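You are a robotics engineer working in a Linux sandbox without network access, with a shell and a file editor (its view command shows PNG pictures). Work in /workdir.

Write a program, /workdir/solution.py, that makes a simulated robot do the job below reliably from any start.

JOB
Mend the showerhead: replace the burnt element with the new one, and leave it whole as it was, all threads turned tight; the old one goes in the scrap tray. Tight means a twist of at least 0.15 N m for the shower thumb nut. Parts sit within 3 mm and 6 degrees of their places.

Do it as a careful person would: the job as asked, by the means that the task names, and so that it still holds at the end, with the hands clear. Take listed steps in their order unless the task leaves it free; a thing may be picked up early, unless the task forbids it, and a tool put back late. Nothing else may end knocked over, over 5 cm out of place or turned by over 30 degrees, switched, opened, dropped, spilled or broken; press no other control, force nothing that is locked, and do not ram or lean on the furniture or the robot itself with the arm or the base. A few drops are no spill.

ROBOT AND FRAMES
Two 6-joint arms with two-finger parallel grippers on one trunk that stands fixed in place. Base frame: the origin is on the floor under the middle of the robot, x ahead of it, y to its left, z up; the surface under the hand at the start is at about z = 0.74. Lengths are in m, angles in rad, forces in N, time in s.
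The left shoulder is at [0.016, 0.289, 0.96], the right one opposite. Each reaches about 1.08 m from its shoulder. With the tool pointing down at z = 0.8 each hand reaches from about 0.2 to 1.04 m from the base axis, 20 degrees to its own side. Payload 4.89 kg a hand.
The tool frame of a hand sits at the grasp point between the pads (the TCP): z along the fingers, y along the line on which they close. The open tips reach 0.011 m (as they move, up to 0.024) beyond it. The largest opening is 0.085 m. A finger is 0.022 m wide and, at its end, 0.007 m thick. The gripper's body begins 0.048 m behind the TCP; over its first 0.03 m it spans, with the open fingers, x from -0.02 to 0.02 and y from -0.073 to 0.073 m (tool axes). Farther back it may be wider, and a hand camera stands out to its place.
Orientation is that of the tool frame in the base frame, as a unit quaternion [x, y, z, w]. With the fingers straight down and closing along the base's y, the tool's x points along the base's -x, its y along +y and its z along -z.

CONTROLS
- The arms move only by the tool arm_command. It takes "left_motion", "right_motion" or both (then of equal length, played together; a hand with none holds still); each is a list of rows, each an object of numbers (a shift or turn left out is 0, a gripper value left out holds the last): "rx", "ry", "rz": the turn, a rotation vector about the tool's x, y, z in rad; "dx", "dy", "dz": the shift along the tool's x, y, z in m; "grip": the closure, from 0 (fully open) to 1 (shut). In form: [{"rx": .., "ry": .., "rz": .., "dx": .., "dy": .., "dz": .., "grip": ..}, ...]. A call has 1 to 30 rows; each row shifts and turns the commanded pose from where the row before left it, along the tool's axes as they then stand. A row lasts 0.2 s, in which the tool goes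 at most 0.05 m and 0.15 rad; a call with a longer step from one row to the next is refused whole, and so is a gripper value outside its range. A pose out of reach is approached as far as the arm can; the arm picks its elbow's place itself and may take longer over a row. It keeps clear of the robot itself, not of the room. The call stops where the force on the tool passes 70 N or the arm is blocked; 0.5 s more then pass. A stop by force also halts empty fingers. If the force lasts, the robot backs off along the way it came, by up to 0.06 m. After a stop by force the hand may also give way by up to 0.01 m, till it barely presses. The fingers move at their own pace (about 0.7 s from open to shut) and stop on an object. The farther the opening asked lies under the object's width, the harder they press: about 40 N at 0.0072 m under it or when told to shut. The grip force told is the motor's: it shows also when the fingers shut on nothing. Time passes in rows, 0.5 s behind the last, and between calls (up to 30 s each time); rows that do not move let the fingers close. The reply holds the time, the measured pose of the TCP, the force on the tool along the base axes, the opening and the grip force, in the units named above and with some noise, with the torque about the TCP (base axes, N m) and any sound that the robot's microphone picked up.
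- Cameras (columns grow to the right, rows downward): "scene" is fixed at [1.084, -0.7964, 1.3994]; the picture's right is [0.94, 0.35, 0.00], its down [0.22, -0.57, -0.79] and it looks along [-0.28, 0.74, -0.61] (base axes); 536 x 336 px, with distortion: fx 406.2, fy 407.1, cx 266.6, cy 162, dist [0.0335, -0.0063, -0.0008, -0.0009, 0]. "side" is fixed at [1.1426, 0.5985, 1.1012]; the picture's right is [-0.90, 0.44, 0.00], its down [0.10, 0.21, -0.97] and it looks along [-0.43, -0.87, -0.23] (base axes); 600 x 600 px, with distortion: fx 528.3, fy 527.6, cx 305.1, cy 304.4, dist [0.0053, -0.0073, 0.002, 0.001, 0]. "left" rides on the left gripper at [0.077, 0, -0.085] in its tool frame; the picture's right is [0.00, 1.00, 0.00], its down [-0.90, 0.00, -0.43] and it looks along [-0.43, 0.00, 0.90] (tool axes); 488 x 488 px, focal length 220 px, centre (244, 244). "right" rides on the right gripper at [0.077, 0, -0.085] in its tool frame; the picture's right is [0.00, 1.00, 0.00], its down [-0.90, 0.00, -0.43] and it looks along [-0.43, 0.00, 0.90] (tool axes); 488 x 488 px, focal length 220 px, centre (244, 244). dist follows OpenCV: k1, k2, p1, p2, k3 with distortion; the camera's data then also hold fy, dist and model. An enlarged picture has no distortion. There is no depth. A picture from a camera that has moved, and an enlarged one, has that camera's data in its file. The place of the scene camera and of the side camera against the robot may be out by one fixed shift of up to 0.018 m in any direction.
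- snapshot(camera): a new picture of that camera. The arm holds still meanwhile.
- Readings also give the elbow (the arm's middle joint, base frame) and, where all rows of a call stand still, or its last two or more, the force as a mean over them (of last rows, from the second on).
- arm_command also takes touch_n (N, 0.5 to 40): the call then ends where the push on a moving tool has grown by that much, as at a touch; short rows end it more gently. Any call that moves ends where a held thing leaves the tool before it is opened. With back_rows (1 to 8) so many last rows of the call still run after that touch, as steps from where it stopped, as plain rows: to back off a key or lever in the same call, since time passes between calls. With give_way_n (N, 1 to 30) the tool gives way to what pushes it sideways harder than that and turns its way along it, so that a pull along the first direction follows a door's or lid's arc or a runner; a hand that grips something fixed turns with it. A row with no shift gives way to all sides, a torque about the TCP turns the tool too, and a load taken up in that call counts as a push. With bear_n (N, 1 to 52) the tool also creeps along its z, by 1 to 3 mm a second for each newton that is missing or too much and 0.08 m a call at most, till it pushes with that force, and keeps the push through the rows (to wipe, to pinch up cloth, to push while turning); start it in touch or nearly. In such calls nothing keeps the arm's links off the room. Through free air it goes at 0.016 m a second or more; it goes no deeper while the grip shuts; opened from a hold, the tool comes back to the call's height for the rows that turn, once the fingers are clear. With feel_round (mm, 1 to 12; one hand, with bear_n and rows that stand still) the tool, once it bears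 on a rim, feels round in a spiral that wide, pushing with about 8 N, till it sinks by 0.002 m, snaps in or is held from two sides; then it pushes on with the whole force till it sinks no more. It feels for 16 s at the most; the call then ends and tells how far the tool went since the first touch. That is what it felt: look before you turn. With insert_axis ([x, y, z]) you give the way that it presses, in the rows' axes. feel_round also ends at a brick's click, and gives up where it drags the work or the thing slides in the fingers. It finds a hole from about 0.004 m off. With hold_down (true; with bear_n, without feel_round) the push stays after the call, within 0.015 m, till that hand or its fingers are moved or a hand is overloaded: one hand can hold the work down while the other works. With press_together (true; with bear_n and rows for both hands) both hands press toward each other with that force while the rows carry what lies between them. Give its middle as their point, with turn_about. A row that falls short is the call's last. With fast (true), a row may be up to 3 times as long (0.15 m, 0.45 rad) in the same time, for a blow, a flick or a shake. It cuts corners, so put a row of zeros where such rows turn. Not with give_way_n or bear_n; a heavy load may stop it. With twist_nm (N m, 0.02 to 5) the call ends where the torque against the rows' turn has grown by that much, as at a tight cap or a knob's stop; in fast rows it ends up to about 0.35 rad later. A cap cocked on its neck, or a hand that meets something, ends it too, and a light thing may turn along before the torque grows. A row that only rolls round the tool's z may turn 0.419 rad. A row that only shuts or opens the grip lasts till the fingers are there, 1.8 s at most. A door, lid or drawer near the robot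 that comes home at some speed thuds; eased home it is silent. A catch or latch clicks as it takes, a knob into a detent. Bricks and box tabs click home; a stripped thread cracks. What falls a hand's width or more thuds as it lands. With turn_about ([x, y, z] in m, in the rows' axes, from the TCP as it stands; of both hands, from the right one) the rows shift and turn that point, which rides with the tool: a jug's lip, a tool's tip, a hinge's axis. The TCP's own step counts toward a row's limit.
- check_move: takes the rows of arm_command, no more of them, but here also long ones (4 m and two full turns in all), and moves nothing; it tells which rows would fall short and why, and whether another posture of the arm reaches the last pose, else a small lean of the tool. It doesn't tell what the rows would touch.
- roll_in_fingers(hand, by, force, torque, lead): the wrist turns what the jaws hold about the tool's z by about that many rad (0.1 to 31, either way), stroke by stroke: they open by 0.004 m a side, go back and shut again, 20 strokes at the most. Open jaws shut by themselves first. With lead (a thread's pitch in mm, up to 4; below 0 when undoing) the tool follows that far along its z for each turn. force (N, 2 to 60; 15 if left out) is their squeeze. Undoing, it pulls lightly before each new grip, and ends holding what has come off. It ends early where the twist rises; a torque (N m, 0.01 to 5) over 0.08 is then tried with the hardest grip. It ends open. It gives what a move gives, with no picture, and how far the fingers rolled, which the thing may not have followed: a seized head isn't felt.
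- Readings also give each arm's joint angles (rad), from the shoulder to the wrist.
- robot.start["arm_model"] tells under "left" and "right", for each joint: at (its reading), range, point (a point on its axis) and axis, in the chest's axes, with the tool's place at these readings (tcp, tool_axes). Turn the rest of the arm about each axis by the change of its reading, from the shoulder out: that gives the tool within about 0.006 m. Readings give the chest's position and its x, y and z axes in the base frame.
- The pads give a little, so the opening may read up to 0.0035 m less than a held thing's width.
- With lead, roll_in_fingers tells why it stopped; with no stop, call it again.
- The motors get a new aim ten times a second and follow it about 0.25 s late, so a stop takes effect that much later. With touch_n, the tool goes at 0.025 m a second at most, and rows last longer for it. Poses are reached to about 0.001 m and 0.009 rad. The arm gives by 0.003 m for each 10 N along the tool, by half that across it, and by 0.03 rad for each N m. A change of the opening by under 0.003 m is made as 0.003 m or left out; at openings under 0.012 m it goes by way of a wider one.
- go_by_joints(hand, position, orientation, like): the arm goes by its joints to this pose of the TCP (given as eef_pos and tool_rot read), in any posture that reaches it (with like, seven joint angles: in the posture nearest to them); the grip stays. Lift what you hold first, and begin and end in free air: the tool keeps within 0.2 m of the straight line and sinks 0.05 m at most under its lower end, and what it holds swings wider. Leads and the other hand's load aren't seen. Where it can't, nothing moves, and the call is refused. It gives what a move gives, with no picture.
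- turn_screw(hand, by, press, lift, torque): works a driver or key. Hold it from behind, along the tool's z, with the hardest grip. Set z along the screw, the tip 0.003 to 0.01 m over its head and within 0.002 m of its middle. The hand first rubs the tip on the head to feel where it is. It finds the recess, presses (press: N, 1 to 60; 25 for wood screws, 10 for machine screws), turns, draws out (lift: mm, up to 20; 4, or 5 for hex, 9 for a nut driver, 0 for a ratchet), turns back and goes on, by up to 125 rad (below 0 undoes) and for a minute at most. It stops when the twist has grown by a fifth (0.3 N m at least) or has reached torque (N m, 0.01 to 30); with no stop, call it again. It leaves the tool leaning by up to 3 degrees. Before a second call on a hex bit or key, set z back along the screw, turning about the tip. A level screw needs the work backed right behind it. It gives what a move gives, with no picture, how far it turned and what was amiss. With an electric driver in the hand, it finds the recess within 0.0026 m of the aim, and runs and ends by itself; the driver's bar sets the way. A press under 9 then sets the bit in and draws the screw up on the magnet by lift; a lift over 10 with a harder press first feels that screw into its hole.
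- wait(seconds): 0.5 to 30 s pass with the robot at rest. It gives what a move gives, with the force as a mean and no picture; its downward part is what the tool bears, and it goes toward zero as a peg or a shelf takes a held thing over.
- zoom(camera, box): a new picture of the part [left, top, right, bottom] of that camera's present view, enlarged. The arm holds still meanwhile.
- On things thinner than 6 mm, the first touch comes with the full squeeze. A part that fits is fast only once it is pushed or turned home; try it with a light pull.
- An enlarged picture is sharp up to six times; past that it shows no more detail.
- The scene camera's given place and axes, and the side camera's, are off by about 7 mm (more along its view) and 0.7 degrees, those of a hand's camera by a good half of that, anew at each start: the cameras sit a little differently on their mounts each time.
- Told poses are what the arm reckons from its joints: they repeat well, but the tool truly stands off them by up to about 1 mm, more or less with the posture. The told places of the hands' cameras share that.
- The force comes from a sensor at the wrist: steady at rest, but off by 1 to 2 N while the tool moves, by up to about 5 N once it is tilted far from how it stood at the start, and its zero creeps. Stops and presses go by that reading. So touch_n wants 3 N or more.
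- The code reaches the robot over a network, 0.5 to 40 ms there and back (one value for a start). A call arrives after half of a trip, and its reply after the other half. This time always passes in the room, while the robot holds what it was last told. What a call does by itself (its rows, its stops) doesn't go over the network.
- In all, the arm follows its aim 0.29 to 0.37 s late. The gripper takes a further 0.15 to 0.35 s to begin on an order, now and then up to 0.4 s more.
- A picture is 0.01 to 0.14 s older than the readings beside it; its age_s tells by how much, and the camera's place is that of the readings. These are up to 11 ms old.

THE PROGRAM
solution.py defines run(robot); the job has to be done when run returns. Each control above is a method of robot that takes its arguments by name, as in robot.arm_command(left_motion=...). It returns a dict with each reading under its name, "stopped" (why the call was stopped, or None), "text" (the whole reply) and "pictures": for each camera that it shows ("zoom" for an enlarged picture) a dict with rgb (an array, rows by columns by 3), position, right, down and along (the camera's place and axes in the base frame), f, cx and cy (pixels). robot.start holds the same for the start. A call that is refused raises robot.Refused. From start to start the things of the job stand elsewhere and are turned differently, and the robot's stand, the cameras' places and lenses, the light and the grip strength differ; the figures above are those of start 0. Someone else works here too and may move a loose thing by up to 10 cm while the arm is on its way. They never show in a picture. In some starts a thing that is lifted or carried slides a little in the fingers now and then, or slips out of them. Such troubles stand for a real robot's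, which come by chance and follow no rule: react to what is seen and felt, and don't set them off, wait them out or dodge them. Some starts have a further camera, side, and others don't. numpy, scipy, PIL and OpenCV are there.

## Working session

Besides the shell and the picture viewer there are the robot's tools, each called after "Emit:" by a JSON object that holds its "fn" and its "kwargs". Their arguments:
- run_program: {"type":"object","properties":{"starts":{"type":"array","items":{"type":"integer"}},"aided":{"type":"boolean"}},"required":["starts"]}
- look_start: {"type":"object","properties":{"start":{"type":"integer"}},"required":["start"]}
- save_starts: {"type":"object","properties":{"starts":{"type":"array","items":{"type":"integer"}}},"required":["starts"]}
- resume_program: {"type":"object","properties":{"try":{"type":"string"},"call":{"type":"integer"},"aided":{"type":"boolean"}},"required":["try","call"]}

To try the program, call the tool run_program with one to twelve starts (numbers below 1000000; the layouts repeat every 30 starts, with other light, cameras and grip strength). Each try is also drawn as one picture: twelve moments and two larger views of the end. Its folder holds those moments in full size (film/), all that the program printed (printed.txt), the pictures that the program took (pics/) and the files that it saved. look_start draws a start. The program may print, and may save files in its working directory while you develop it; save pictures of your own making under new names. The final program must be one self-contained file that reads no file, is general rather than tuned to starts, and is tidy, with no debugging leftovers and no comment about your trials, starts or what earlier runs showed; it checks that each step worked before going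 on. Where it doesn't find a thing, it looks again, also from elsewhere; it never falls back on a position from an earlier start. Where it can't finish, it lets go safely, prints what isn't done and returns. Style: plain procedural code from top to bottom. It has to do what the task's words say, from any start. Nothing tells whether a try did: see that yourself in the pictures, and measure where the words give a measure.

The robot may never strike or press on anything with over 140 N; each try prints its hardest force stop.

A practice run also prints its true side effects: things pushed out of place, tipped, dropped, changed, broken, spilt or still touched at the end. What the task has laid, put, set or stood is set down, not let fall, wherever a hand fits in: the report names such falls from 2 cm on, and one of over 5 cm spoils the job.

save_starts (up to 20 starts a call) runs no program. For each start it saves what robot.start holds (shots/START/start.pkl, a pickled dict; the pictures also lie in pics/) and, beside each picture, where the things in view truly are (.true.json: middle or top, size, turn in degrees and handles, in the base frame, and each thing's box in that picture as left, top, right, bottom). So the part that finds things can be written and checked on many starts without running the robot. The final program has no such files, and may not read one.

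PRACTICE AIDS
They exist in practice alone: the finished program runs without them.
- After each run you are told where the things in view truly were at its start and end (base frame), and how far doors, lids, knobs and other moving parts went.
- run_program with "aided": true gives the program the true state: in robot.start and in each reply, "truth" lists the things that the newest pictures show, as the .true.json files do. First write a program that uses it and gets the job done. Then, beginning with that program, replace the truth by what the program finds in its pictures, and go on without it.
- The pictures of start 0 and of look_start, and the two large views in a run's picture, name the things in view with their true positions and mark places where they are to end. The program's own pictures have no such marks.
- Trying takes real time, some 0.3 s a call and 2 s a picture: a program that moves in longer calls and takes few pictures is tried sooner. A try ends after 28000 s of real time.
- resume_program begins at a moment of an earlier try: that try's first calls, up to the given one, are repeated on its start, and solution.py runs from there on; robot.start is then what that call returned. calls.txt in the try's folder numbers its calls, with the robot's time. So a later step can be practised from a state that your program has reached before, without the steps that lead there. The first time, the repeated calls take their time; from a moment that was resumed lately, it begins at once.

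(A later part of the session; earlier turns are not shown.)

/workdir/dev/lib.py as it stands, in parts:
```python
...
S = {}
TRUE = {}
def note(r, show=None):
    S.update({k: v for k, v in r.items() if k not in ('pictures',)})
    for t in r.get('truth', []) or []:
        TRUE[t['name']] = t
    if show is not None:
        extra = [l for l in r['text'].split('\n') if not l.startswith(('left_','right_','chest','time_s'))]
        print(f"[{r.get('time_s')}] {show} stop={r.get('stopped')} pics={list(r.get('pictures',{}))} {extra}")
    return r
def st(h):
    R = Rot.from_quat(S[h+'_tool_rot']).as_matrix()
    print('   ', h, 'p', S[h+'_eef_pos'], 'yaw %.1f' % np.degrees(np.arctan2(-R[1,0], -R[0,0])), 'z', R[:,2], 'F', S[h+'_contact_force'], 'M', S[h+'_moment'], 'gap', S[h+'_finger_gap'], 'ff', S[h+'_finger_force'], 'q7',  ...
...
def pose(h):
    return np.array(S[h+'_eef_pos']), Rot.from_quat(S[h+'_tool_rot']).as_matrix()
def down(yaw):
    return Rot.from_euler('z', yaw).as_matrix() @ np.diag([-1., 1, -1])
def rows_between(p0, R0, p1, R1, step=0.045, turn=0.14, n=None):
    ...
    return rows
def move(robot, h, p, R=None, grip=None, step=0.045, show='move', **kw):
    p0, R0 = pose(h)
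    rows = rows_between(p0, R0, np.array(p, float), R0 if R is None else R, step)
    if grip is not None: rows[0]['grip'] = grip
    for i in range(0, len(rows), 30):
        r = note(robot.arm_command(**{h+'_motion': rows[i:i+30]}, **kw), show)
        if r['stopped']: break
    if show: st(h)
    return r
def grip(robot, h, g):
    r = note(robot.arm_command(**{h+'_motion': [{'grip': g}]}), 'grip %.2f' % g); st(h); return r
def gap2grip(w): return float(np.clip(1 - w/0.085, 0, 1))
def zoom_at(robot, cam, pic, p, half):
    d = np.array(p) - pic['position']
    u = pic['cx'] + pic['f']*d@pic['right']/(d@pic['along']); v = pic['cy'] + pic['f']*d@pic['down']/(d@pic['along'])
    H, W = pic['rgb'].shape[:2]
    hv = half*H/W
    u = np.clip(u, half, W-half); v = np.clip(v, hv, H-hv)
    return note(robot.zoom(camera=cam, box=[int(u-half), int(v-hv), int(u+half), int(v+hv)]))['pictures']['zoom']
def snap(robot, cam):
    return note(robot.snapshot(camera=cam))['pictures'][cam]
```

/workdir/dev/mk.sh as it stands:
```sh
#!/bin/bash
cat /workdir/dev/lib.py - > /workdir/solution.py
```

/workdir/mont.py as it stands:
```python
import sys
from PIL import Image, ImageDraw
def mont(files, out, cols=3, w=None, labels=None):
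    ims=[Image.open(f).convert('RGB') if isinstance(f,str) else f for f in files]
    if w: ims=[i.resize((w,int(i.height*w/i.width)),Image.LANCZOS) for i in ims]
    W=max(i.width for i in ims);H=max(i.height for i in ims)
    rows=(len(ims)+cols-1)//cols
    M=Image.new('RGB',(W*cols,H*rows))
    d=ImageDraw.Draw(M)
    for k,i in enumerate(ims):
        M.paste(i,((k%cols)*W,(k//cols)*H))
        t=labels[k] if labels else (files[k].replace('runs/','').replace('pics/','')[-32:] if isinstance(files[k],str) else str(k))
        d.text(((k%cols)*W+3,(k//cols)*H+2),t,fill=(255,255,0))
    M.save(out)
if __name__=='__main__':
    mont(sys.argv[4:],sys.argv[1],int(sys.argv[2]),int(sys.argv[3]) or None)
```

View /workdir/runs/003_start0/film.png

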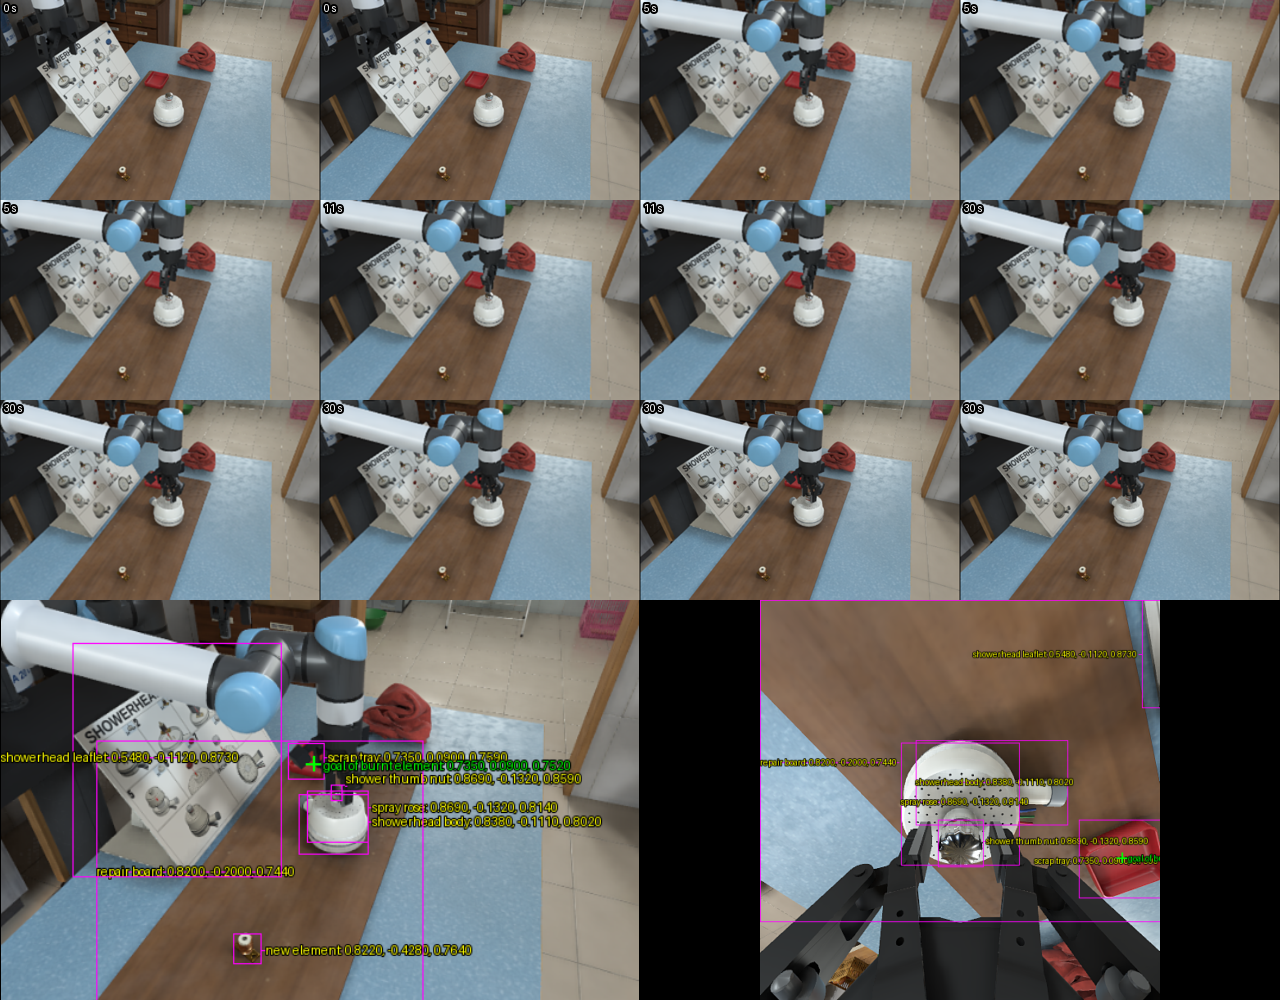

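```bash
cd /workdir; python3 mont.py m.png 3 0 runs/003_start0/pics/{004_right,005_zoom,015_right,016_zoom,017_zoom,021_side}.png
```

```text
(no output)
```

View /workdir/m.png

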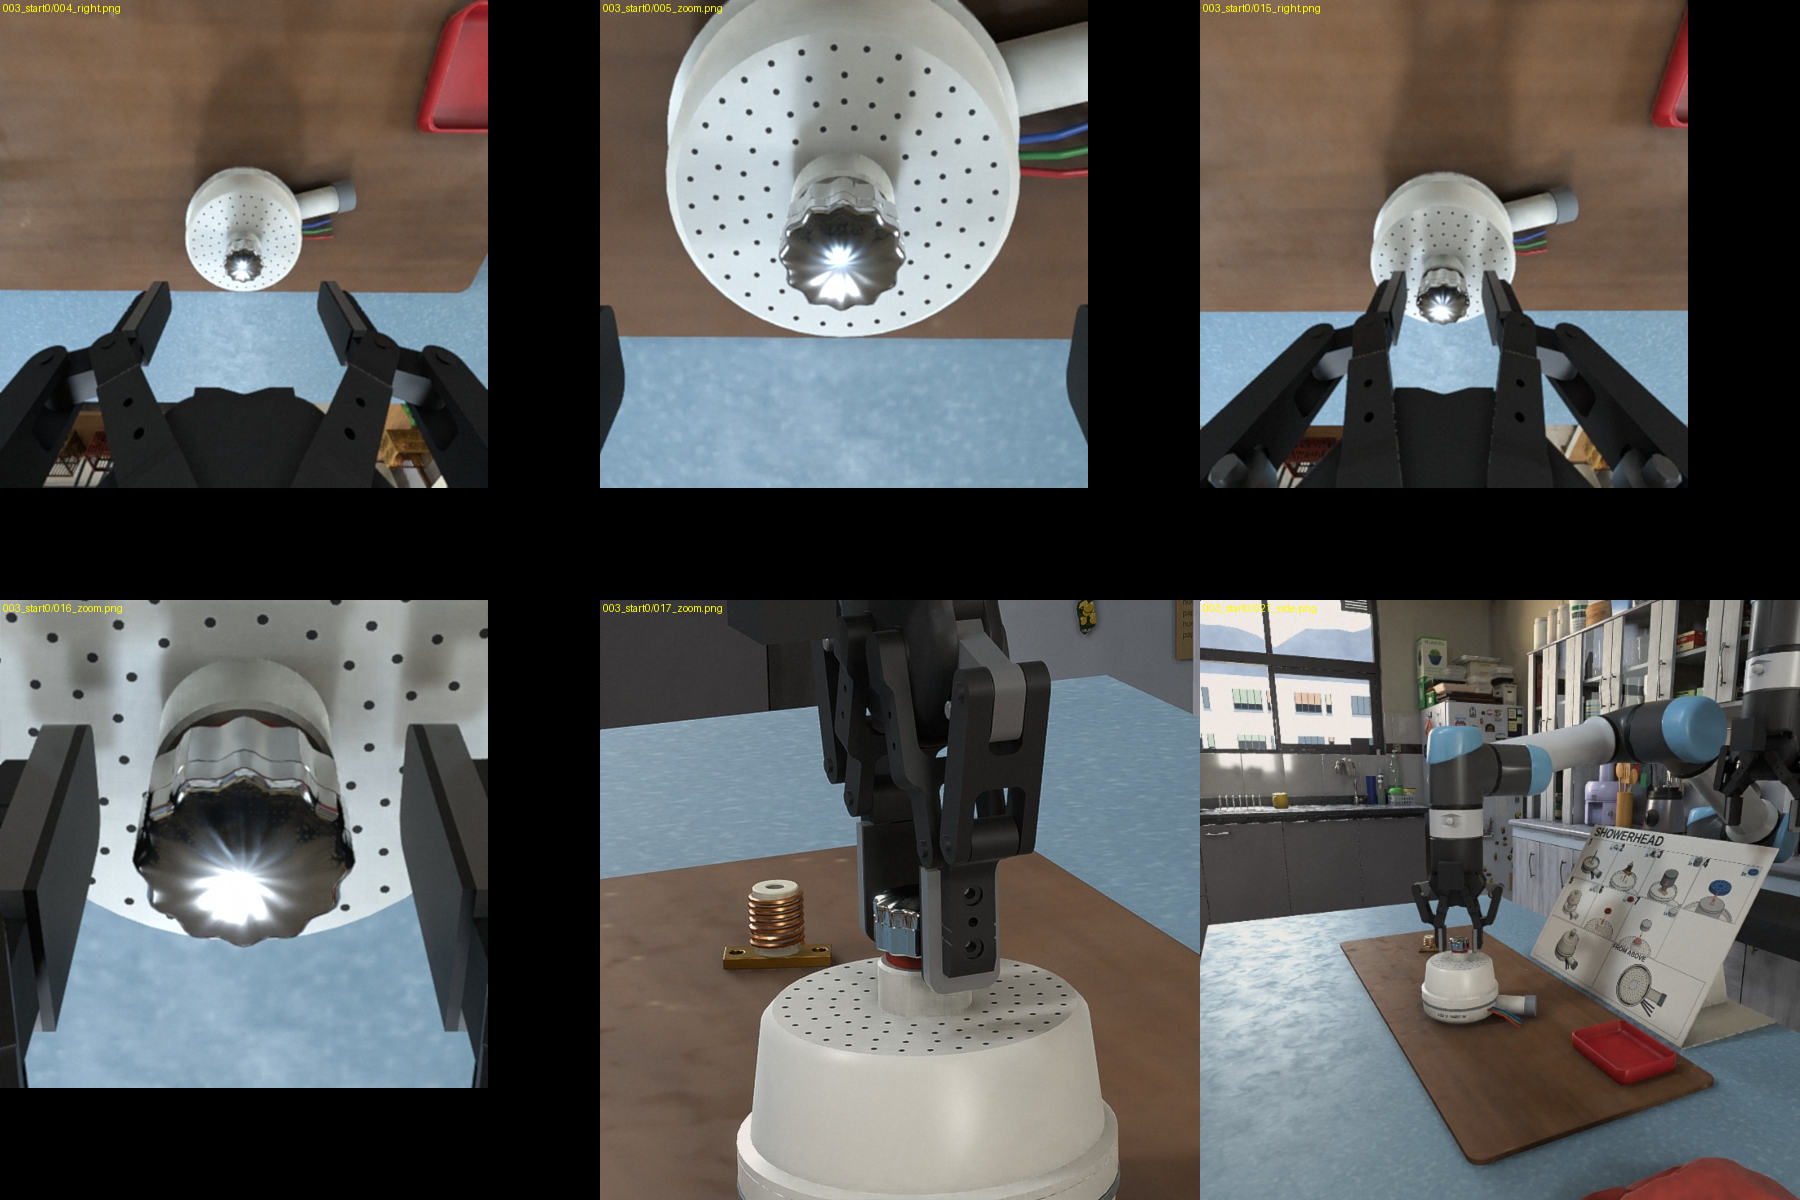

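```bash
cd /workdir; sed -i "s/if not l.startswith(('left_','right_','chest','time_s'))/if not l.startswith(('left_','right_','chest','time_s','right joints','left joints'))/" dev/lib.py
cat >> dev/lib.py <<'EOF'
def cmd(robot, h, rows, show='cmd', **kw):
    r = note(robot.arm_command(**{h+'_motion': rows}, **kw), show); st(h); return r
def tt(robot, *names, cam='right'):
    snap(robot, cam)
    for n, t in TRUE.items():
        if any(k in n for k in names):
            print('    T', n, t.get('centre'), t['size'], 'yaw', t['yaw'], 'tilt', t.get('tilt'), t.get('foot_top_z'))
EOF
dev/mk.sh <<'EOF'
def run(robot):
    note(robot.start)
    h = 'right'
    c = np.array(TRUE['shower thumb nut']['centre'])
    move(robot, h, [c[0], c[1], 1.05], down(0), grip=0.45)
    move(robot, h, c+[0,0,0.04], down(0))
    move(robot, h, c+[0,0,0.0175], down(0), step=0.01)
    grip(robot, h, 1.0)
    cmd(robot, h, [{}]*6, bear_n=12)
    for k in range(4):
        cmd(robot, h, [{'rz':-0.05}]*2, bear_n=12)
    tt(robot, 'body', 'nut', 'rose')
    cmd(robot, h, [{'rz':-0.15}]*5, bear_n=12)
    tt(robot, 'body', 'nut', 'rose')
    grip(robot, h, 0.5)
    move(robot, h, c+[0,0,0.018], down(0), step=0.01)
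    for k in range(5):
        r = note(robot.roll_in_fingers(hand='right', by=-6.28, force=15, lead=-1.0), 'roll'); st('right')
        tt(robot, 'body', 'nut', 'rose')
        if S['right_finger_gap'] < 0.033: break
EOF
```

```text
(no output)
```

Emit:
{"fn": "run_program", "kwargs": {"starts": [0], "aided": true}}

```text
start 0: the program ran to its end; ended at 195 s after 24 calls; force stops 0; side effects: shower nut is still touched; picture: runs/004_start0/film.png
truly, at the start (base frame, m): showerhead body middle [0.86, -0.098, 0.802], turned 105.0 degrees; new element middle [0.822, -0.428, 0.764], turned 159.0 degrees; spray rose middle [0.869, -0.133, 0.814], turned 105.0 degrees; red sealing washer middle [0.869, -0.133, 0.848], turned 105.0 degrees; shower thumb nut middle [0.869, -0.133, 0.859], turned 105.0 degrees; shower scrap top [0.735, 0.09, 0.752], turned 90.0 degrees; showerhead leaflet middle [0.548, -0.112, 0.873], turned 90.0 degrees; scrap tray middle [0.735, 0.09, 0.759], turned 90.0 degrees; repair board middle [0.82, -0.2, 0.744], turned 90.0 degrees
truly, at the end (base frame, m): showerhead body middle [0.852, -0.099, 0.802], turned 112.0 degrees; new element middle [0.822, -0.428, 0.764], turned 159.0 degrees; spray rose middle [0.866, -0.134, 0.814], turned 112.0 degrees; red sealing washer middle [0.867, -0.133, 0.848], turned 112.0 degrees; shower thumb nut middle [0.867, -0.134, 0.87], turned 142.0 degrees; shower scrap top [0.735, 0.09, 0.752], turned 90.0 degrees; repair board middle [0.82, -0.2, 0.744], turned 90.0 degrees; scrap tray middle [0.735, 0.09, 0.759], turned 90.0 degrees; showerhead leaflet middle [0.548, -0.112, 0.873], turned 90.0 degrees
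z [-0.0059  0.016  -0.9999] F [-0.3, -0.1, -0.1] M [0.01, -0.02, 0.0] gap 0.044 ff 0.1 q7 0.19
    T showerhead body [0.859, -0.097, 0.802] [0.19, 0.116, 0.109] yaw 105.0 tilt 0 [0.748, 0.856]
    T spray rose [0.869, -0.133, 0.814] [0.116, 0.116, 0.064] yaw 105.0 tilt 0 [0.782, 0.846]
    T shower thumb nut [0.869, -0.133, 0.86] [0.03, 0.03, 0.016] yaw 169.0 tilt 0 [0.852, 0.868]
[96.9] roll stop=None pics=[] ['fingers rolled: -6.283', 'strokes: 4']
    right p [0.8696, -0.1334, 0.8721] yaw -0.5 z [-0.006  0.006 -1.   ] F [0.1, -0.2, -0.4] M [0.02, 0.01, -0.01] gap 0.0437 ff 0.1 q7 0.188
    T showerhead body [0.858, -0.097, 0.802] [0.19, 0.116, 0.109] yaw 107.0 tilt 0 [0.748, 0.856]
    T spray rose [0.868, -0.133, 0.814] [0.116, 0.116, 0.064] yaw 107.0 tilt 0 [0.782, 0.846]
    T shower thumb nut [0.868, -0.133, 0.861] [0.03, 0.03, 0.016] yaw 166.0 tilt 0 [0.853, 0.869]
[134.9] roll stop=None pics=[] ['fingers rolled: -6.283', 'strokes: 4']
    right p [0.8688, -0.1342, 0.8733] yaw -1.1 z [-0.0179  0.0102 -0.9998] F [0.1, -0.4, -0.5] M [0.05, 0.02, 0.01] gap 0.0437 ff 0.1 q7 0.199
    T showerhead body [0.855, -0.099, 0.802] [0.19, 0.116, 0.109] yaw 109.0 tilt 0 [0.748, 0.856]
    T spray rose [0.867, -0.134, 0.814] [0.116, 0.116, 0.064] yaw 109.0 tilt 0 [0.782, 0.846]
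    T shower thumb nut [0.867, -0.134, 0.862] [0.03, 0.03, 0.016] yaw 163.0 tilt 0 [0.854, 0.87]
[172.2] roll stop=None pics=[] ['fingers rolled: -6.283', 'strokes: 4']
    right p [0.8686, -0.1346, 0.8754] yaw -1.7 z [-0.0257  0.0204 -0.9995] F [0.0, 0.0, -0.1] M [-0.01, 0.01, 0.01] gap 0.0428 ff 0.0 q7 0.204
    T showerhead body [0.854, -0.099, 0.802] [0.19, 0.116, 0.109] yaw 110.0 tilt 0 [0.748, 0.856]
    T spray rose [0.867, -0.134, 0.814] [0.116, 0.116, 0.064] yaw 110.0 tilt 0 [0.782, 0.846]
    T shower thumb nut [0.867, -0.134, 0.863] [0.03, 0.03, 0.016] yaw 162.0 tilt 0 [0.855, 0.871]
[194.7] roll stop=it has come off its thread and is still held pics=[] ['fingers rolled: -5.934', 'strokes: 3', 'stopped: it has come off its thread and is still held']
    right p [0.8676, -0.1348, 0.8828] yaw 158.3 z [-0.0264  0.0112 -0.9996] F [-0.1, -0.2, -0.8] M [0.04, 0.0, -0.01] gap 0.0288 ff 40.1 q7 -2.585
    T showerhead body [0.852, -0.099, 0.802] [0.19, 0.116, 0.109] yaw 112.0 tilt 0 [0.748, 0.856]
    T spray rose [0.866, -0.134, 0.814] [0.116, 0.116, 0.064] yaw 112.0 tilt 0 [0.782, 0.846]
    T shower thumb nut [0.867, -0.134, 0.87] [0.03, 0.03, 0.016] yaw 142.0 tilt 2 [0.861, 0.878]
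```

```bash
cd /workdir; cat $(ls -d runs/* | tail -1)/printed.txt
```

```text
[3.2] move stop=None pics=[] []
    right p [0.8681, -0.133, 1.0506] yaw -0.2 z [ 0.004 -0.    -1.   ] F [0.6, -0.3, -0.5] M [0.05, 0.09, -0.01] gap 0.0471 ff 0.1 q7 0.187
[5.6] move stop=None pics=[] []
    right p [0.8691, -0.1333, 0.8983] yaw 0.3 z [-0.004 -0.002 -1.   ] F [0.3, -0.3, 0.0] M [0.04, 0.05, 0.01] gap 0.0471 ff 0.1 q7 0.178
[6.8] move stop=None pics=[] []
    right p [0.8689, -0.1321, 0.8768] yaw -0.2 z [-0.004 -0.002 -1.   ] F [0.4, -0.4, 0.3] M [0.07, 0.06, 0.01] gap 0.0471 ff 0.0 q7 0.188
[8.8] grip 1.00 stop=None pics=[] []
    right p [0.869, -0.1329, 0.877] yaw -0.2 z [-0.002 -0.006 -1.   ] F [-0.7, -2.3, 0.8] M [-0.16, -0.02, 0.01] gap 0.0288 ff 40.4 q7 0.188
[10.6] cmd stop=None pics=[] []
    right p [0.869, -0.1329, 0.877] yaw -0.2 z [-0.    -0.004 -1.   ] F [-2.5, -1.9, 12.2] M [-0.15, 0.07, -0.03] gap 0.0288 ff 40.1 q7 0.188
[11.6] cmd stop=None pics=[] []
    right p [0.869, -0.133, 0.8769] yaw 5.4 z [ 0.0041 -0.0018 -1.    ] F [-3.2, -2.4, 12.0] M [-0.05, 0.11, -0.06] gap 0.0288 ff 40.0 q7 0.089
[12.6] cmd stop=None pics=[] []
    right p [0.869, -0.1331, 0.8769] yaw 11.3 z [ 0.006   0.0006 -1.    ] F [-3.0, -2.5, 12.6] M [-0.01, 0.17, -0.04] gap 0.0288 ff 40.0 q7 -0.012
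[13.5] cmd stop=None pics=[] []
    right p [0.8692, -0.1331, 0.877] yaw 17.0 z [ 0.0043 -0.0014 -1.    ] F [-3.6, -2.7, 11.8] M [0.03, 0.01, -0.04] gap 0.0288 ff 40.1 q7 -0.112
[14.5] cmd stop=None pics=[] []
    right p [0.8693, -0.1331, 0.877] yaw 22.7 z [ 0.0047 -0.0031 -1.    ] F [-2.5, -4.5, 11.6] M [0.05, 0.07, -0.04] gap 0.0288 ff 39.9 q7 -0.211
    T showerhead body [0.86, -0.097, 0.802] [0.19, 0.116, 0.109] yaw 105.0 tilt 0 [0.748, 0.857]
    T spray rose [0.869, -0.132, 0.814] [0.116, 0.116, 0.064] yaw 105.0 tilt 0 [0.782, 0.846]
    T shower thumb nut [0.869, -0.132, 0.859] [0.03, 0.03, 0.016] yaw 128.0 tilt 0 [0.851, 0.867]
[16.2] cmd stop=None pics=[] []
    right p [0.8697, -0.1335, 0.8769] yaw 65.7 z [ 0.0055 -0.0012 -1.    ] F [-3.2, -5.4, 12.4] M [0.01, 0.12, -0.02] gap 0.0288 ff 39.0 q7 -0.963
    T showerhead body [0.86, -0.097, 0.802] [0.19, 0.116, 0.109] yaw 105.0 tilt 0 [0.748, 0.857]
    T spray rose [0.869, -0.132, 0.814] [0.116, 0.116, 0.064] yaw 105.0 tilt 0 [0.782, 0.846]
    T shower thumb nut [0.869, -0.132, 0.859] [0.03, 0.03, 0.016] yaw 171.0 tilt 0 [0.851, 0.867]
[18.2] grip 0.50 stop=None pics=[] []
    right p [0.8697, -0.1335, 0.8769] yaw 65.8 z [ 0.0055 -0.0012 -1.    ] F [-0.2, -0.2, 0.1] M [0.02, -0.02, 0.01] gap 0.0428 ff 0.0 q7 -0.965
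[20.6] move stop=None pics=[] []
    right p [0.8684, -0.1323, 0.8704] yaw -0.3 z [-0.006  0.004 -1.   ] F [0.2, -0.3, -0.2] M [0.05, 0.04, -0.01] gap 0.0428 ff 0.0 q7 0.188
[58.1] roll stop=None pics=[] ['fingers rolled: -6.283', 'strokes: 4']
    right p [0.8696, -0.1332, 0.8707] yaw -0.6 z [-0.0059  0.016  -0.9999] F [-0.3, -0.1, -0.1] M [0.01, -0.02, 0.0] gap 0.044 ff 0.1 q7 0.19
    T showerhead body [0.859, -0.097, 0.802] [0.19, 0.116, 0.109] yaw 105.0 tilt 0 [0.748, 0.856]
    T spray rose [0.869, -0.133, 0.814] [0.116, 0.116, 0.064] yaw 105.0 tilt 0 [0.782, 0.846]
    T shower thumb nut [0.869, -0.133, 0.86] [0.03, 0.03, 0.016] yaw 169.0 tilt 0 [0.852, 0.868]
[96.9] roll stop=None pics=[] ['fingers rolled: -6.283', 'strokes: 4']
    right p [0.8696, -0.1334, 0.8721] yaw -0.5 z [-0.006  0.006 -1.   ] F [0.1, -0.2, -0.4] M [0.02, 0.01, -0.01] gap 0.0437 ff 0.1 q7 0.188
    T showerhead body [0.858, -0.097, 0.802] [0.19, 0.116, 0.109] yaw 107.0 tilt 0 [0.748, 0.856]
    T spray rose [0.868, -0.133, 0.814] [0.116, 0.116, 0.064] yaw 107.0 tilt 0 [0.782, 0.846]
    T shower thumb nut [0.868, -0.133, 0.861] [0.03, 0.03, 0.016] yaw 166.0 tilt 0 [0.853, 0.869]
[134.9] roll stop=None pics=[] ['fingers rolled: -6.283', 'strokes: 4']
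    right p [0.8688, -0.1342, 0.8733] yaw -1.1 z [-0.0179  0.0102 -0.9998] F [0.1, -0.4, -0.5] M [0.05, 0.02, 0.01] gap 0.0437 ff 0.1 q7 0.199
    T showerhead body [0.855, -0.099, 0.802] [0.19, 0.116, 0.109] yaw 109.0 tilt 0 [0.748, 0.856]
    T spray rose [0.867, -0.134, 0.814] [0.116, 0.116, 0.064] yaw 109.0 tilt 0 [0.782, 0.846]
    T shower thumb nut [0.867, -0.134, 0.862] [0.03, 0.03, 0.016] yaw 163.0 tilt 0 [0.854, 0.87]
[172.2] roll stop=None pics=[] ['fingers rolled: -6.283', 'strokes: 4']
    right p [0.8686, -0.1346, 0.8754] yaw -1.7 z [-0.0257  0.0204 -0.9995] F [0.0, 0.0, -0.1] M [-0.01, 0.01, 0.01] gap 0.0428 ff 0.0 q7 0.204
    T showerhead body [0.854, -0.099, 0.802] [0.19, 0.116, 0.109] yaw 110.0 tilt 0 [0.748, 0.856]
    T spray rose [0.867, -0.134, 0.814] [0.116, 0.116, 0.064] yaw 110.0 tilt 0 [0.782, 0.846]
    T shower thumb nut [0.867, -0.134, 0.863] [0.03, 0.03, 0.016] yaw 162.0 tilt 0 [0.855, 0.871]
[194.7] roll stop=it has come off its thread and is still held pics=[] ['fingers rolled: -5.934', 'strokes: 3', 'stopped: it has come off its thread and is still held']
    right p [0.8676, -0.1348, 0.8828] yaw 158.3 z [-0.0264  0.0112 -0.9996] F [-0.1, -0.2, -0.8] M [0.04, 0.0, -0.01] gap 0.0288 ff 40.1 q7 -2.585
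    T showerhead body [0.852, -0.099, 0.802] [0.19, 0.116, 0.109] yaw 112.0 tilt 0 [0.748, 0.856]
    T spray rose [0.866, -0.134, 0.814] [0.116, 0.116, 0.064] yaw 112.0 tilt 0 [0.782, 0.846]
    T shower thumb nut [0.867, -0.134, 0.87] [0.03, 0.03, 0.016] yaw 142.0 tilt 2 [0.861, 0.878]
```

```bash
cd /workdir; dev/mk.sh <<'EOF'
def err(h, p, R):
    p0, R0 = pose(h)
    print('    err mm', (p0-p)*1000, 'mrad', Rot.from_matrix(R0@R.T).as_rotvec()*1000, S['time_s'], S[h+'_joint angles'])
def run(robot):
    note(robot.start)
    h = 'right'
    p = np.array([0.80,-0.25,1.05]); R = down(0)
    move(robot, h, p, R, show=None); err(h,p,R)
    print('zero rows')
    for k in range(2):
        note(robot.arm_command(right_motion=[{}]*3)); err(h,p,R)
    print('corrections from measured')
    for k in range(4):
        move(robot, h, p, R, show=None); err(h,p,R)
    print('tiny steps x 0.3mm')
    for k in range(8):
        note(robot.arm_command(right_motion=[{'dx':0.0003}])); err(h,p,R)
    print('tiny steps y 0.3mm')
    for k in range(8):
        note(robot.arm_command(right_motion=[{'dy':0.0003}])); err(h,p,R)
    print('down/up 2cm')
    for k in range(8):
        note(robot.arm_command(right_motion=[{'dz':0.01*(-1)**k}]*2)); err(h,p,R)
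    print('down 1cm x 8')
    for k in range(8):
        note(robot.arm_command(right_motion=[{'dz':0.005}]*2)); err(h,p-[0,0,0.01*(k+1)],R)
    print('go_by_joints')
    for k in range(3):
        note(robot.go_by_joints(hand=h, position=list(p), orientation=list(Rot.from_matrix(R).as_quat()))); err(h,p,R)
    r = robot.check_move(right_motion=[{'dx':-0.3}]); print(r)
EOF
```

```text
(no output)
```

Emit:
{"fn": "run_program", "kwargs": {"starts": [0]}}

```text
start 0: the program ran to its end; ended at 39 s after 43 calls; force stops 0; side effects: none; picture: runs/005_start0/film.png
truly, at the start (base frame, m): showerhead body middle [0.86, -0.098, 0.802], turned 105.0 degrees; new element middle [0.822, -0.428, 0.764], turned 159.0 degrees; spray rose middle [0.869, -0.133, 0.814], turned 105.0 degrees; red sealing washer middle [0.869, -0.133, 0.848], turned 105.0 degrees; shower thumb nut middle [0.869, -0.133, 0.859], turned 105.0 degrees; shower scrap top [0.735, 0.09, 0.752], turned 90.0 degrees; showerhead leaflet middle [0.548, -0.112, 0.873], turned 90.0 degrees; scrap tray middle [0.735, 0.09, 0.759], turned 90.0 degrees; repair board middle [0.82, -0.2, 0.744], turned 90.0 degrees
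truly, at the end (base frame, m): showerhead body middle [0.86, -0.098, 0.802], turned 105.0 degrees; new element middle [0.822, -0.428, 0.764], turned 159.0 degrees; spray rose middle [0.869, -0.133, 0.814], turned 105.0 degrees; red sealing washer middle [0.869, -0.133, 0.848], turned 105.0 degrees; shower thumb nut middle [0.869, -0.133, 0.859], turned 105.0 degrees; shower scrap top [0.735, 0.09, 0.752], turned 90.0 degrees; repair board middle [0.82, -0.2, 0.744], turned 90.0 degrees; showerhead leaflet middle [0.548, -0.112, 0.873], turned 90.0 degrees; scrap tray middle [0.735, 0.09, 0.759], turned 90.0 degrees
 mrad [ 0. -2. -4.] 19.2 [0.051, 0.637, 0.0, 0.958, 1.597, 1.571, 0.054]
    err mm [-2.   2.7  0.2] mrad [ 0. -2. -4.] 20.0 [0.052, 0.639, 0.0, 0.955, 1.595, 1.571, 0.056]
down/up 2cm
    err mm [ -2.6   2.5 -19.7] mrad [ 0. -2. -4.] 21.0 [0.052, 0.641, 0.0, 1.004, 1.646, 1.571, 0.054]
    err mm [-2.4  2.2  0. ] mrad [ 0. -2. -4.] 22.0 [0.052, 0.637, 0.0, 0.958, 1.597, 1.571, 0.054]
    err mm [ -2.7   2.3 -19.7] mrad [ 0. -2. -4.] 23.0 [0.052, 0.641, 0.0, 1.004, 1.646, 1.571, 0.054]
    err mm [-2.5  2.2 -0.2] mrad [ 0. -2. -4.] 24.0 [0.052, 0.637, 0.0, 0.958, 1.597, 1.571, 0.054]
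    err mm [ -2.3   2.1 -19.9] mrad [ 0. -2. -4.] 25.0 [0.052, 0.641, 0.0, 1.004, 1.646, 1.571, 0.054]
    err mm [-2.6  2.1 -0.1] mrad [ 0. -2. -4.] 26.0 [0.052, 0.637, 0.0, 0.958, 1.599, 1.571, 0.054]
    err mm [ -2.7   2.4 -19.7] mrad [ 0. -2. -4.] 27.0 [0.052, 0.641, 0.0, 1.004, 1.646, 1.571, 0.054]
    err mm [-2.6  2.  -0.6] mrad [ 0. -2. -4.] 27.9 [0.052, 0.637, 0.0, 0.96, 1.599, 1.571, 0.054]
down 1cm x 8
    err mm [-2.7  2.1  0.4] mrad [ 0. -2. -4.] 28.9 [0.052, 0.639, 0.0, 0.981, 1.621, 1.571, 0.054]
    err mm [-2.6  2.1  0.3] mrad [ 0. -2. -4.] 29.9 [0.052, 0.641, 0.0, 1.004, 1.646, 1.571, 0.054]
    err mm [-3.   2.1  0. ] mrad [ 0. -2. -4.] 30.9 [0.052, 0.642, 0.0, 1.026, 1.67, 1.571, 0.054]
    err mm [-2.5  1.9 -0.2] mrad [ 0. -2. -4.] 31.9 [0.052, 0.646, 0.0, 1.045, 1.693, 1.571, 0.054]
    err mm [-2.7  2.   0. ] mrad [ 0. -2. -4.] 32.9 [0.052, 0.649, 0.0, 1.066, 1.717, 1.571, 0.054]
    err mm [-1.8  2.2  0. ] mrad [ 0. -2. -4.] 33.9 [0.052, 0.656, 0.0, 1.08, 1.738, 1.571, 0.054]
    err mm [-1.9  2.3  0.4] mrad [ 0. -2. -4.] 34.9 [0.052, 0.661, 0.0, 1.1, 1.761, 1.571, 0.054]
    err mm [-2.5  1.9 -0.1] mrad [ 0. -2. -4.] 35.9 [0.051, 0.663, 0.0, 1.121, 1.785, 1.571, 0.054]
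go_by_joints
    err mm [ 0.3 -0.3  0.8] mrad [ 0. -4. -4.] 37.1 [0.049, 0.644, 0.0, 0.946, 1.593, 1.571, 0.051]
    err mm [ 0.2 -0.3 -0.1] mrad [ 0. -2. -4.] 37.9 [0.049, 0.644, 0.0, 0.946, 1.592, 1.571, 0.051]
    err mm [ 0.2 -0.3 -0.2] mrad [ 0. -2. -4.] 38.7 [0.049, 0.644, 0.0, 0.946, 1.593, 1.571, 0.051]
{'stopped': None, 'text': 'right hand would fall short: row 1 (row 1: joint 3 at its end (1 is at the shoulder); short by 0.199 m and 0.0 rad; no clear posture reaches the last pose from here)', 'right hand would fall short': 'row 1 (row 1: joint 3 at its end (1 is at the shoulder); short by 0.199 m and 0.0 rad; no clear posture reaches the last pose from here)', 'pictures': {}}
```

```bash
cd /workdir; cat $(ls -d runs/* | tail -1)/printed.txt | head -22
```

```text
    err mm [-0.2  0.3  0. ] mrad [-2.  0. -4.] 1.6 [0.049, 0.646, 0.0, 0.944, 1.59, 1.573, 0.052]
zero rows
    err mm [-0.1  0.2 -0.5] mrad [ 0. -2. -4.] 2.8 [0.049, 0.644, 0.0, 0.949, 1.595, 1.571, 0.052]
    err mm [-0.1  0.2 -0.5] mrad [ 0. -2. -4.] 4.0 [0.049, 0.644, 0.0, 0.949, 1.595, 1.571, 0.052]
corrections from measured
    err mm [0.  0.4 0.5] mrad [ 0. -2.  4.] 4.8 [0.049, 0.644, 0.0, 0.946, 1.592, 1.571, 0.044]
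    err mm [ 0.3 -0.5 -0.3] mrad [ 0. -2.  4.] 5.6 [0.047, 0.644, 0.0, 0.948, 1.593, 1.571, 0.042]
    err mm [-0.1  0.4  0.3] mrad [-4.      7.9999 -4.    ] 6.4 [0.051, 0.649, 0.0, 0.935, 1.578, 1.574, 0.052]
    err mm [-0.3  0.3  0.4] mrad [ 0. -2. -4.] 7.2 [0.049, 0.644, 0.0, 0.948, 1.593, 1.571, 0.052]
tiny steps x 0.3mm
    err mm [-0.2  0.3  0.2] mrad [ 0. -2. -4.] 8.0 [0.049, 0.644, 0.0, 0.948, 1.593, 1.571, 0.052]
    err mm [-0.3  0.3  0.2] mrad [ 0. -2. -4.] 8.8 [0.049, 0.644, 0.0, 0.948, 1.593, 1.571, 0.052]
    err mm [-1.  -0.5  0.1] mrad [ 0. -2. -4.] 9.6 [0.049, 0.641, 0.0, 0.953, 1.595, 1.571, 0.051]
    err mm [-1.  -0.4  0.1] mrad [ 0. -2. -4.] 10.4 [0.049, 0.641, 0.0, 0.953, 1.595, 1.571, 0.051]
    err mm [-1.  -0.4  0.1] mrad [ 0. -2. -4.] 11.2 [0.049, 0.641, 0.0, 0.953, 1.595, 1.571, 0.051]
    err mm [-1.9 -0.6 -0.1] mrad [ 0. -2. -4.] 12.0 [0.047, 0.637, 0.0, 0.958, 1.597, 1.571, 0.051]
    err mm [-1.9 -0.6  0.1] mrad [ 0. -2. -4.] 12.8 [0.047, 0.637, 0.0, 0.958, 1.597, 1.571, 0.051]
    err mm [-1.9 -0.6  0.1] mrad [ 0. -2. -4.] 13.6 [0.047, 0.637, 0.0, 0.958, 1.597, 1.571, 0.051]
tiny steps y 0.3mm
    err mm [-2.4  0.6  0.1] mrad [ 0. -2. -4.] 14.4 [0.049, 0.637, 0.0, 0.958, 1.597, 1.571, 0.052]
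    err mm [-2.4  0.5  0.1] mrad [ 0. -2. -4.] 15.2 [0.049, 0.637, 0.0, 0.958, 1.597, 1.571, 0.052]
    err mm [-2.4  0.5  0.1] mrad [ 0. -2. -4.] 16.0 [0.049, 0.637, 0.0, 0.958, 1.597, 1.571, 0.052]
```

```bash
cd /workdir; tail -4 runs/004_start0/calls.txt; python3 - <<'EOF'
s=open('dev/lib.py').read()
a=s.index('def move('); b=s.index('def grip(')
s=s[:a]+'''CMD = {}
def move(robot, h, p, R=None, grip=None, step=0.045, show='move', **kw):
    p0, R0 = CMD.get(h) or pose(h)
    R = R0 if R is None else R
    rows = rows_between(p0, R0, np.array(p, float), R, step)
    if grip is not None: rows[0]['grip'] = grip
    for i in range(0, len(rows), 30):
        r = note(robot.arm_command(**{h+'_motion': rows[i:i+30]}, **kw), show)
        if r['stopped']: break
    CMD[h] = (np.array(p, float), R) if not r['stopped'] else pose(h)
    if show: st(h)
    return r
def go(robot, h, p, R, show='go'):
    r = note(robot.go_by_joints(hand=h, position=[float(x) for x in p], orientation=[float(x) for x in Rot.from_matrix(R).as_quat()]), show)
    CMD[h] = (np.array(p, float), R)
    if show: st(h)
    return r
def up(robot, h, dz, **kw):
    p0, R0 = CMD.get(h) or pose(h)
    return move(robot, h, p0+[0,0,dz], **kw)
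'''+s[b:]
open('dev/lib.py','w').write(s)
EOF
dev/mk.sh <<'EOF'
def park(robot, h, xy, z, open_to):
    go(robot, h, [xy[0], xy[1], 0.95], down(0))
    move(robot, h, [xy[0], xy[1], z+0.008])
    move(robot, h, [xy[0], xy[1], z-0.006], step=0.002, touch_n=4)
    grip(robot, h, gap2grip(open_to))
    up(robot, h, 0.06)
def look(robot, c, *names, z=0.93, half=80):
    move(robot, 'right', [c[0], c[1], 0.96], down(0), grip=0.0, show=None)
    move(robot, 'right', [c[0], c[1], z], down(0), grip=0.0, show=None)
    pic = snap(robot, 'right')
    zoom_at(robot, 'right', pic, [c[0], c[1], 0.82], half)
    tt(robot, '', cam='side')
def run(robot):
    note(robot.start)
    h = 'right'
    up(robot, h, 0.06)
    park(robot, h, (0.75,-0.20), 0.748+0.023, 0.045)
    up(robot, h, 0.10, show=None)
    c = np.array([0.8665,-0.1335,0])
    look(robot, c, z=0.90, half=50)
    grip(robot, h, gap2grip(0.034))
    move(robot, h, c+[0,0,0.8715], step=0.01)
    grip(robot, h, 1.0)
    up(robot, h, 0.004, step=0.001)
    up(robot, h, 0.03, step=0.005)
    pic = snap(robot, 'right'); zoom_at(robot, 'right', pic, c+[0,0,0.86], 50)
    tt(robot, 'wash', 'rose')
    park(robot, h, (0.75,-0.27), 0.748+0.0255, 0.04)
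    up(robot, h, 0.10, show=None)
    move(robot, h, c+[0,0,0.93], grip=gap2grip(0.045))
    move(robot, h, c+[0,0,0.860], step=0.02)
    grip(robot, h, 1.0)
    up(robot, h, 0.004, step=0.001)
    up(robot, h, 0.09, step=0.005)
    tt(robot, 'body', 'rose', cam='side')
    park(robot, h, (0.90,-0.30), 0.860-0.034, 0.05)
    up(robot, h, 0.05, show=None)
    look(robot, c, z=0.90)
    zoom_at(robot, 'side', snap(robot, 'side'), c+[0,0,0.81], 50)
EOF
```

```text
21 172.2 s roll_in_fingers
22 172.2 s snapshot
23 194.7 s roll_in_fingers
24 194.7 s snapshot
```

Emit:
{"fn": "resume_program", "kwargs": {"try": "runs/004_start0", "call": 23, "aided": true}}

```text
start 0: the program ran to its end; ended at 252 s after 45 calls; force stops 0; side effects: none; picture: runs/006_start0/film.png
truly, at the start (base frame, m): showerhead body middle [0.86, -0.098, 0.802], turned 105.0 degrees; new element middle [0.822, -0.428, 0.764], turned 159.0 degrees; spray rose middle [0.869, -0.133, 0.814], turned 105.0 degrees; red sealing washer middle [0.869, -0.133, 0.848], turned 105.0 degrees; shower thumb nut middle [0.869, -0.133, 0.859], turned 105.0 degrees; shower scrap top [0.735, 0.09, 0.752], turned 90.0 degrees; showerhead leaflet middle [0.548, -0.112, 0.873], turned 90.0 degrees; scrap tray middle [0.735, 0.09, 0.759], turned 90.0 degrees; repair board middle [0.82, -0.2, 0.744], turned 90.0 degrees
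truly, at the end (base frame, m): showerhead body middle [0.852, -0.099, 0.802], turned 112.0 degrees; new element middle [0.822, -0.428, 0.764], turned 159.0 degrees; heating chamber middle [0.866, -0.134, 0.798], turned 112.0 degrees; water spreader middle [0.866, -0.134, 0.822], turned 112.0 degrees; spray rose middle [0.901, -0.3, 0.78], turned 112.0 degrees; red sealing washer middle [0.75, -0.27, 0.75], turned 112.0 degrees; shower thumb nut middle [0.75, -0.2, 0.756], turned -15.0 degrees; shower scrap top [0.735, 0.09, 0.752], turned 90.0 degrees; repair board middle [0.82, -0.2, 0.744], turned 90.0 degrees; scrap tray middle [0.735, 0.09, 0.759], turned 90.0 degrees; showerhead leaflet middle [0.548, -0.112, 0.873], turned 90.0 degrees
8] yaw 0.1 z [ 0.002 -0.002 -1.   ] F [0.0, -0.5, -1.3] M [0.07, 0.01, 0.0] gap 0.026 ff 39.7 q7 0.183
    T showerhead body [0.852, -0.099, 0.802] [0.19, 0.116, 0.109] yaw 112.0 tilt 0 [0.748, 0.856]
    T spray rose [0.867, -0.134, 0.908] [0.116, 0.116, 0.064] yaw 112.0 tilt 0 [0.876, 0.94]
[242.0] go stop=None pics=[] []
    right p [0.8996, -0.299, 0.9497] yaw 0.1 z [ 0.002 -0.002 -1.   ] F [0.3, 0.2, -0.9] M [-0.02, 0.05, 0.0] gap 0.026 ff 40.1 q7 -0.016
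[244.0] move stop=None pics=[] []
    right p [0.8999, -0.2999, 0.8337] yaw 0.1 z [ 0.002 -0.002 -1.   ] F [0.1, -0.2, -0.6] M [0.03, 0.03, 0.01] gap 0.026 ff 40.0 q7 -0.017
[246.1] move stop=stopped in row 8 (right hand): the force on the tool changed by as much as was asked; the commanded pose now lies on the row's line, as far along as the tool got pics=[] ["stopped in row 8 (right hand): the force on the tool changed by as much as was asked; the commanded pose now lies on the row's line, as far along as the tool got"]
    right p [0.9006, -0.3001, 0.8259] yaw 0.1 z [ 0.002 -0.002 -1.   ] F [-0.4, 0.2, 0.5] M [-0.01, -0.02, 0.02] gap 0.026 ff 39.8 q7 -0.017
[247.4] grip 0.41 stop=None pics=[] []
    right p [0.9006, -0.3001, 0.826] yaw 0.1 z [ 0.002 -0.002 -1.   ] F [-0.1, 0.2, 0.0] M [-0.03, 0.01, 0.02] gap 0.0499 ff 0.1 q7 -0.017
[248.4] move stop=None pics=[] []
    right p [0.9002, -0.3002, 0.8854] yaw 0.1 z [ 0.002 -0.002 -1.   ] F [-0.1, -0.1, -0.8] M [0.02, 0.0, 0.01] gap 0.0499 ff 0.0 q7 -0.017
    T showerhead body [0.852, -0.099, 0.802] [0.19, 0.116, 0.109] yaw 112.0 tilt 0 [0.748, 0.856]
    T new element [0.822, -0.428, 0.764] [0.044, 0.023, 0.033] yaw 159.0 tilt 0 [0.748, 0.781]
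    T spray rose [0.901, -0.3, 0.78] [0.116, 0.116, 0.064] yaw 112.0 tilt 0 [0.748, 0.812]
    T red sealing washer [0.75, -0.27, 0.75] [0.023, 0.023, 0.005] yaw 112.0 tilt 0 [0.748, 0.753]
    T shower thumb nut [0.75, -0.2, 0.756] [0.03, 0.03, 0.016] yaw -15.0 tilt 0 [0.748, 0.764]
    T shower scrap None [0.104, 0.084] yaw 90.0 tilt None None
    T repair board [0.82, -0.2, 0.744] [0.756, 0.316, 0.008] yaw 90.0 tilt 0 [0.74, 0.748]
    T scrap tray [0.735, 0.09, 0.759] [0.11, 0.09, 0.022] yaw 90.0 tilt 0 [0.748, 0.77]
    T showerhead leaflet [0.548, -0.112, 0.873] [0.42, 0.193, 0.265] yaw 90.0 tilt 0 [0.74, 1.005]
    T heating chamber [0.866, -0.134, 0.798] [0.057, 0.057, 0.04] yaw 112.0 tilt 0 [0.778, 0.818]
    T water spreader [0.866, -0.134, 0.822] [0.048, 0.048, 0.008] yaw 112.0 tilt 0 [0.818, 0.826]
```

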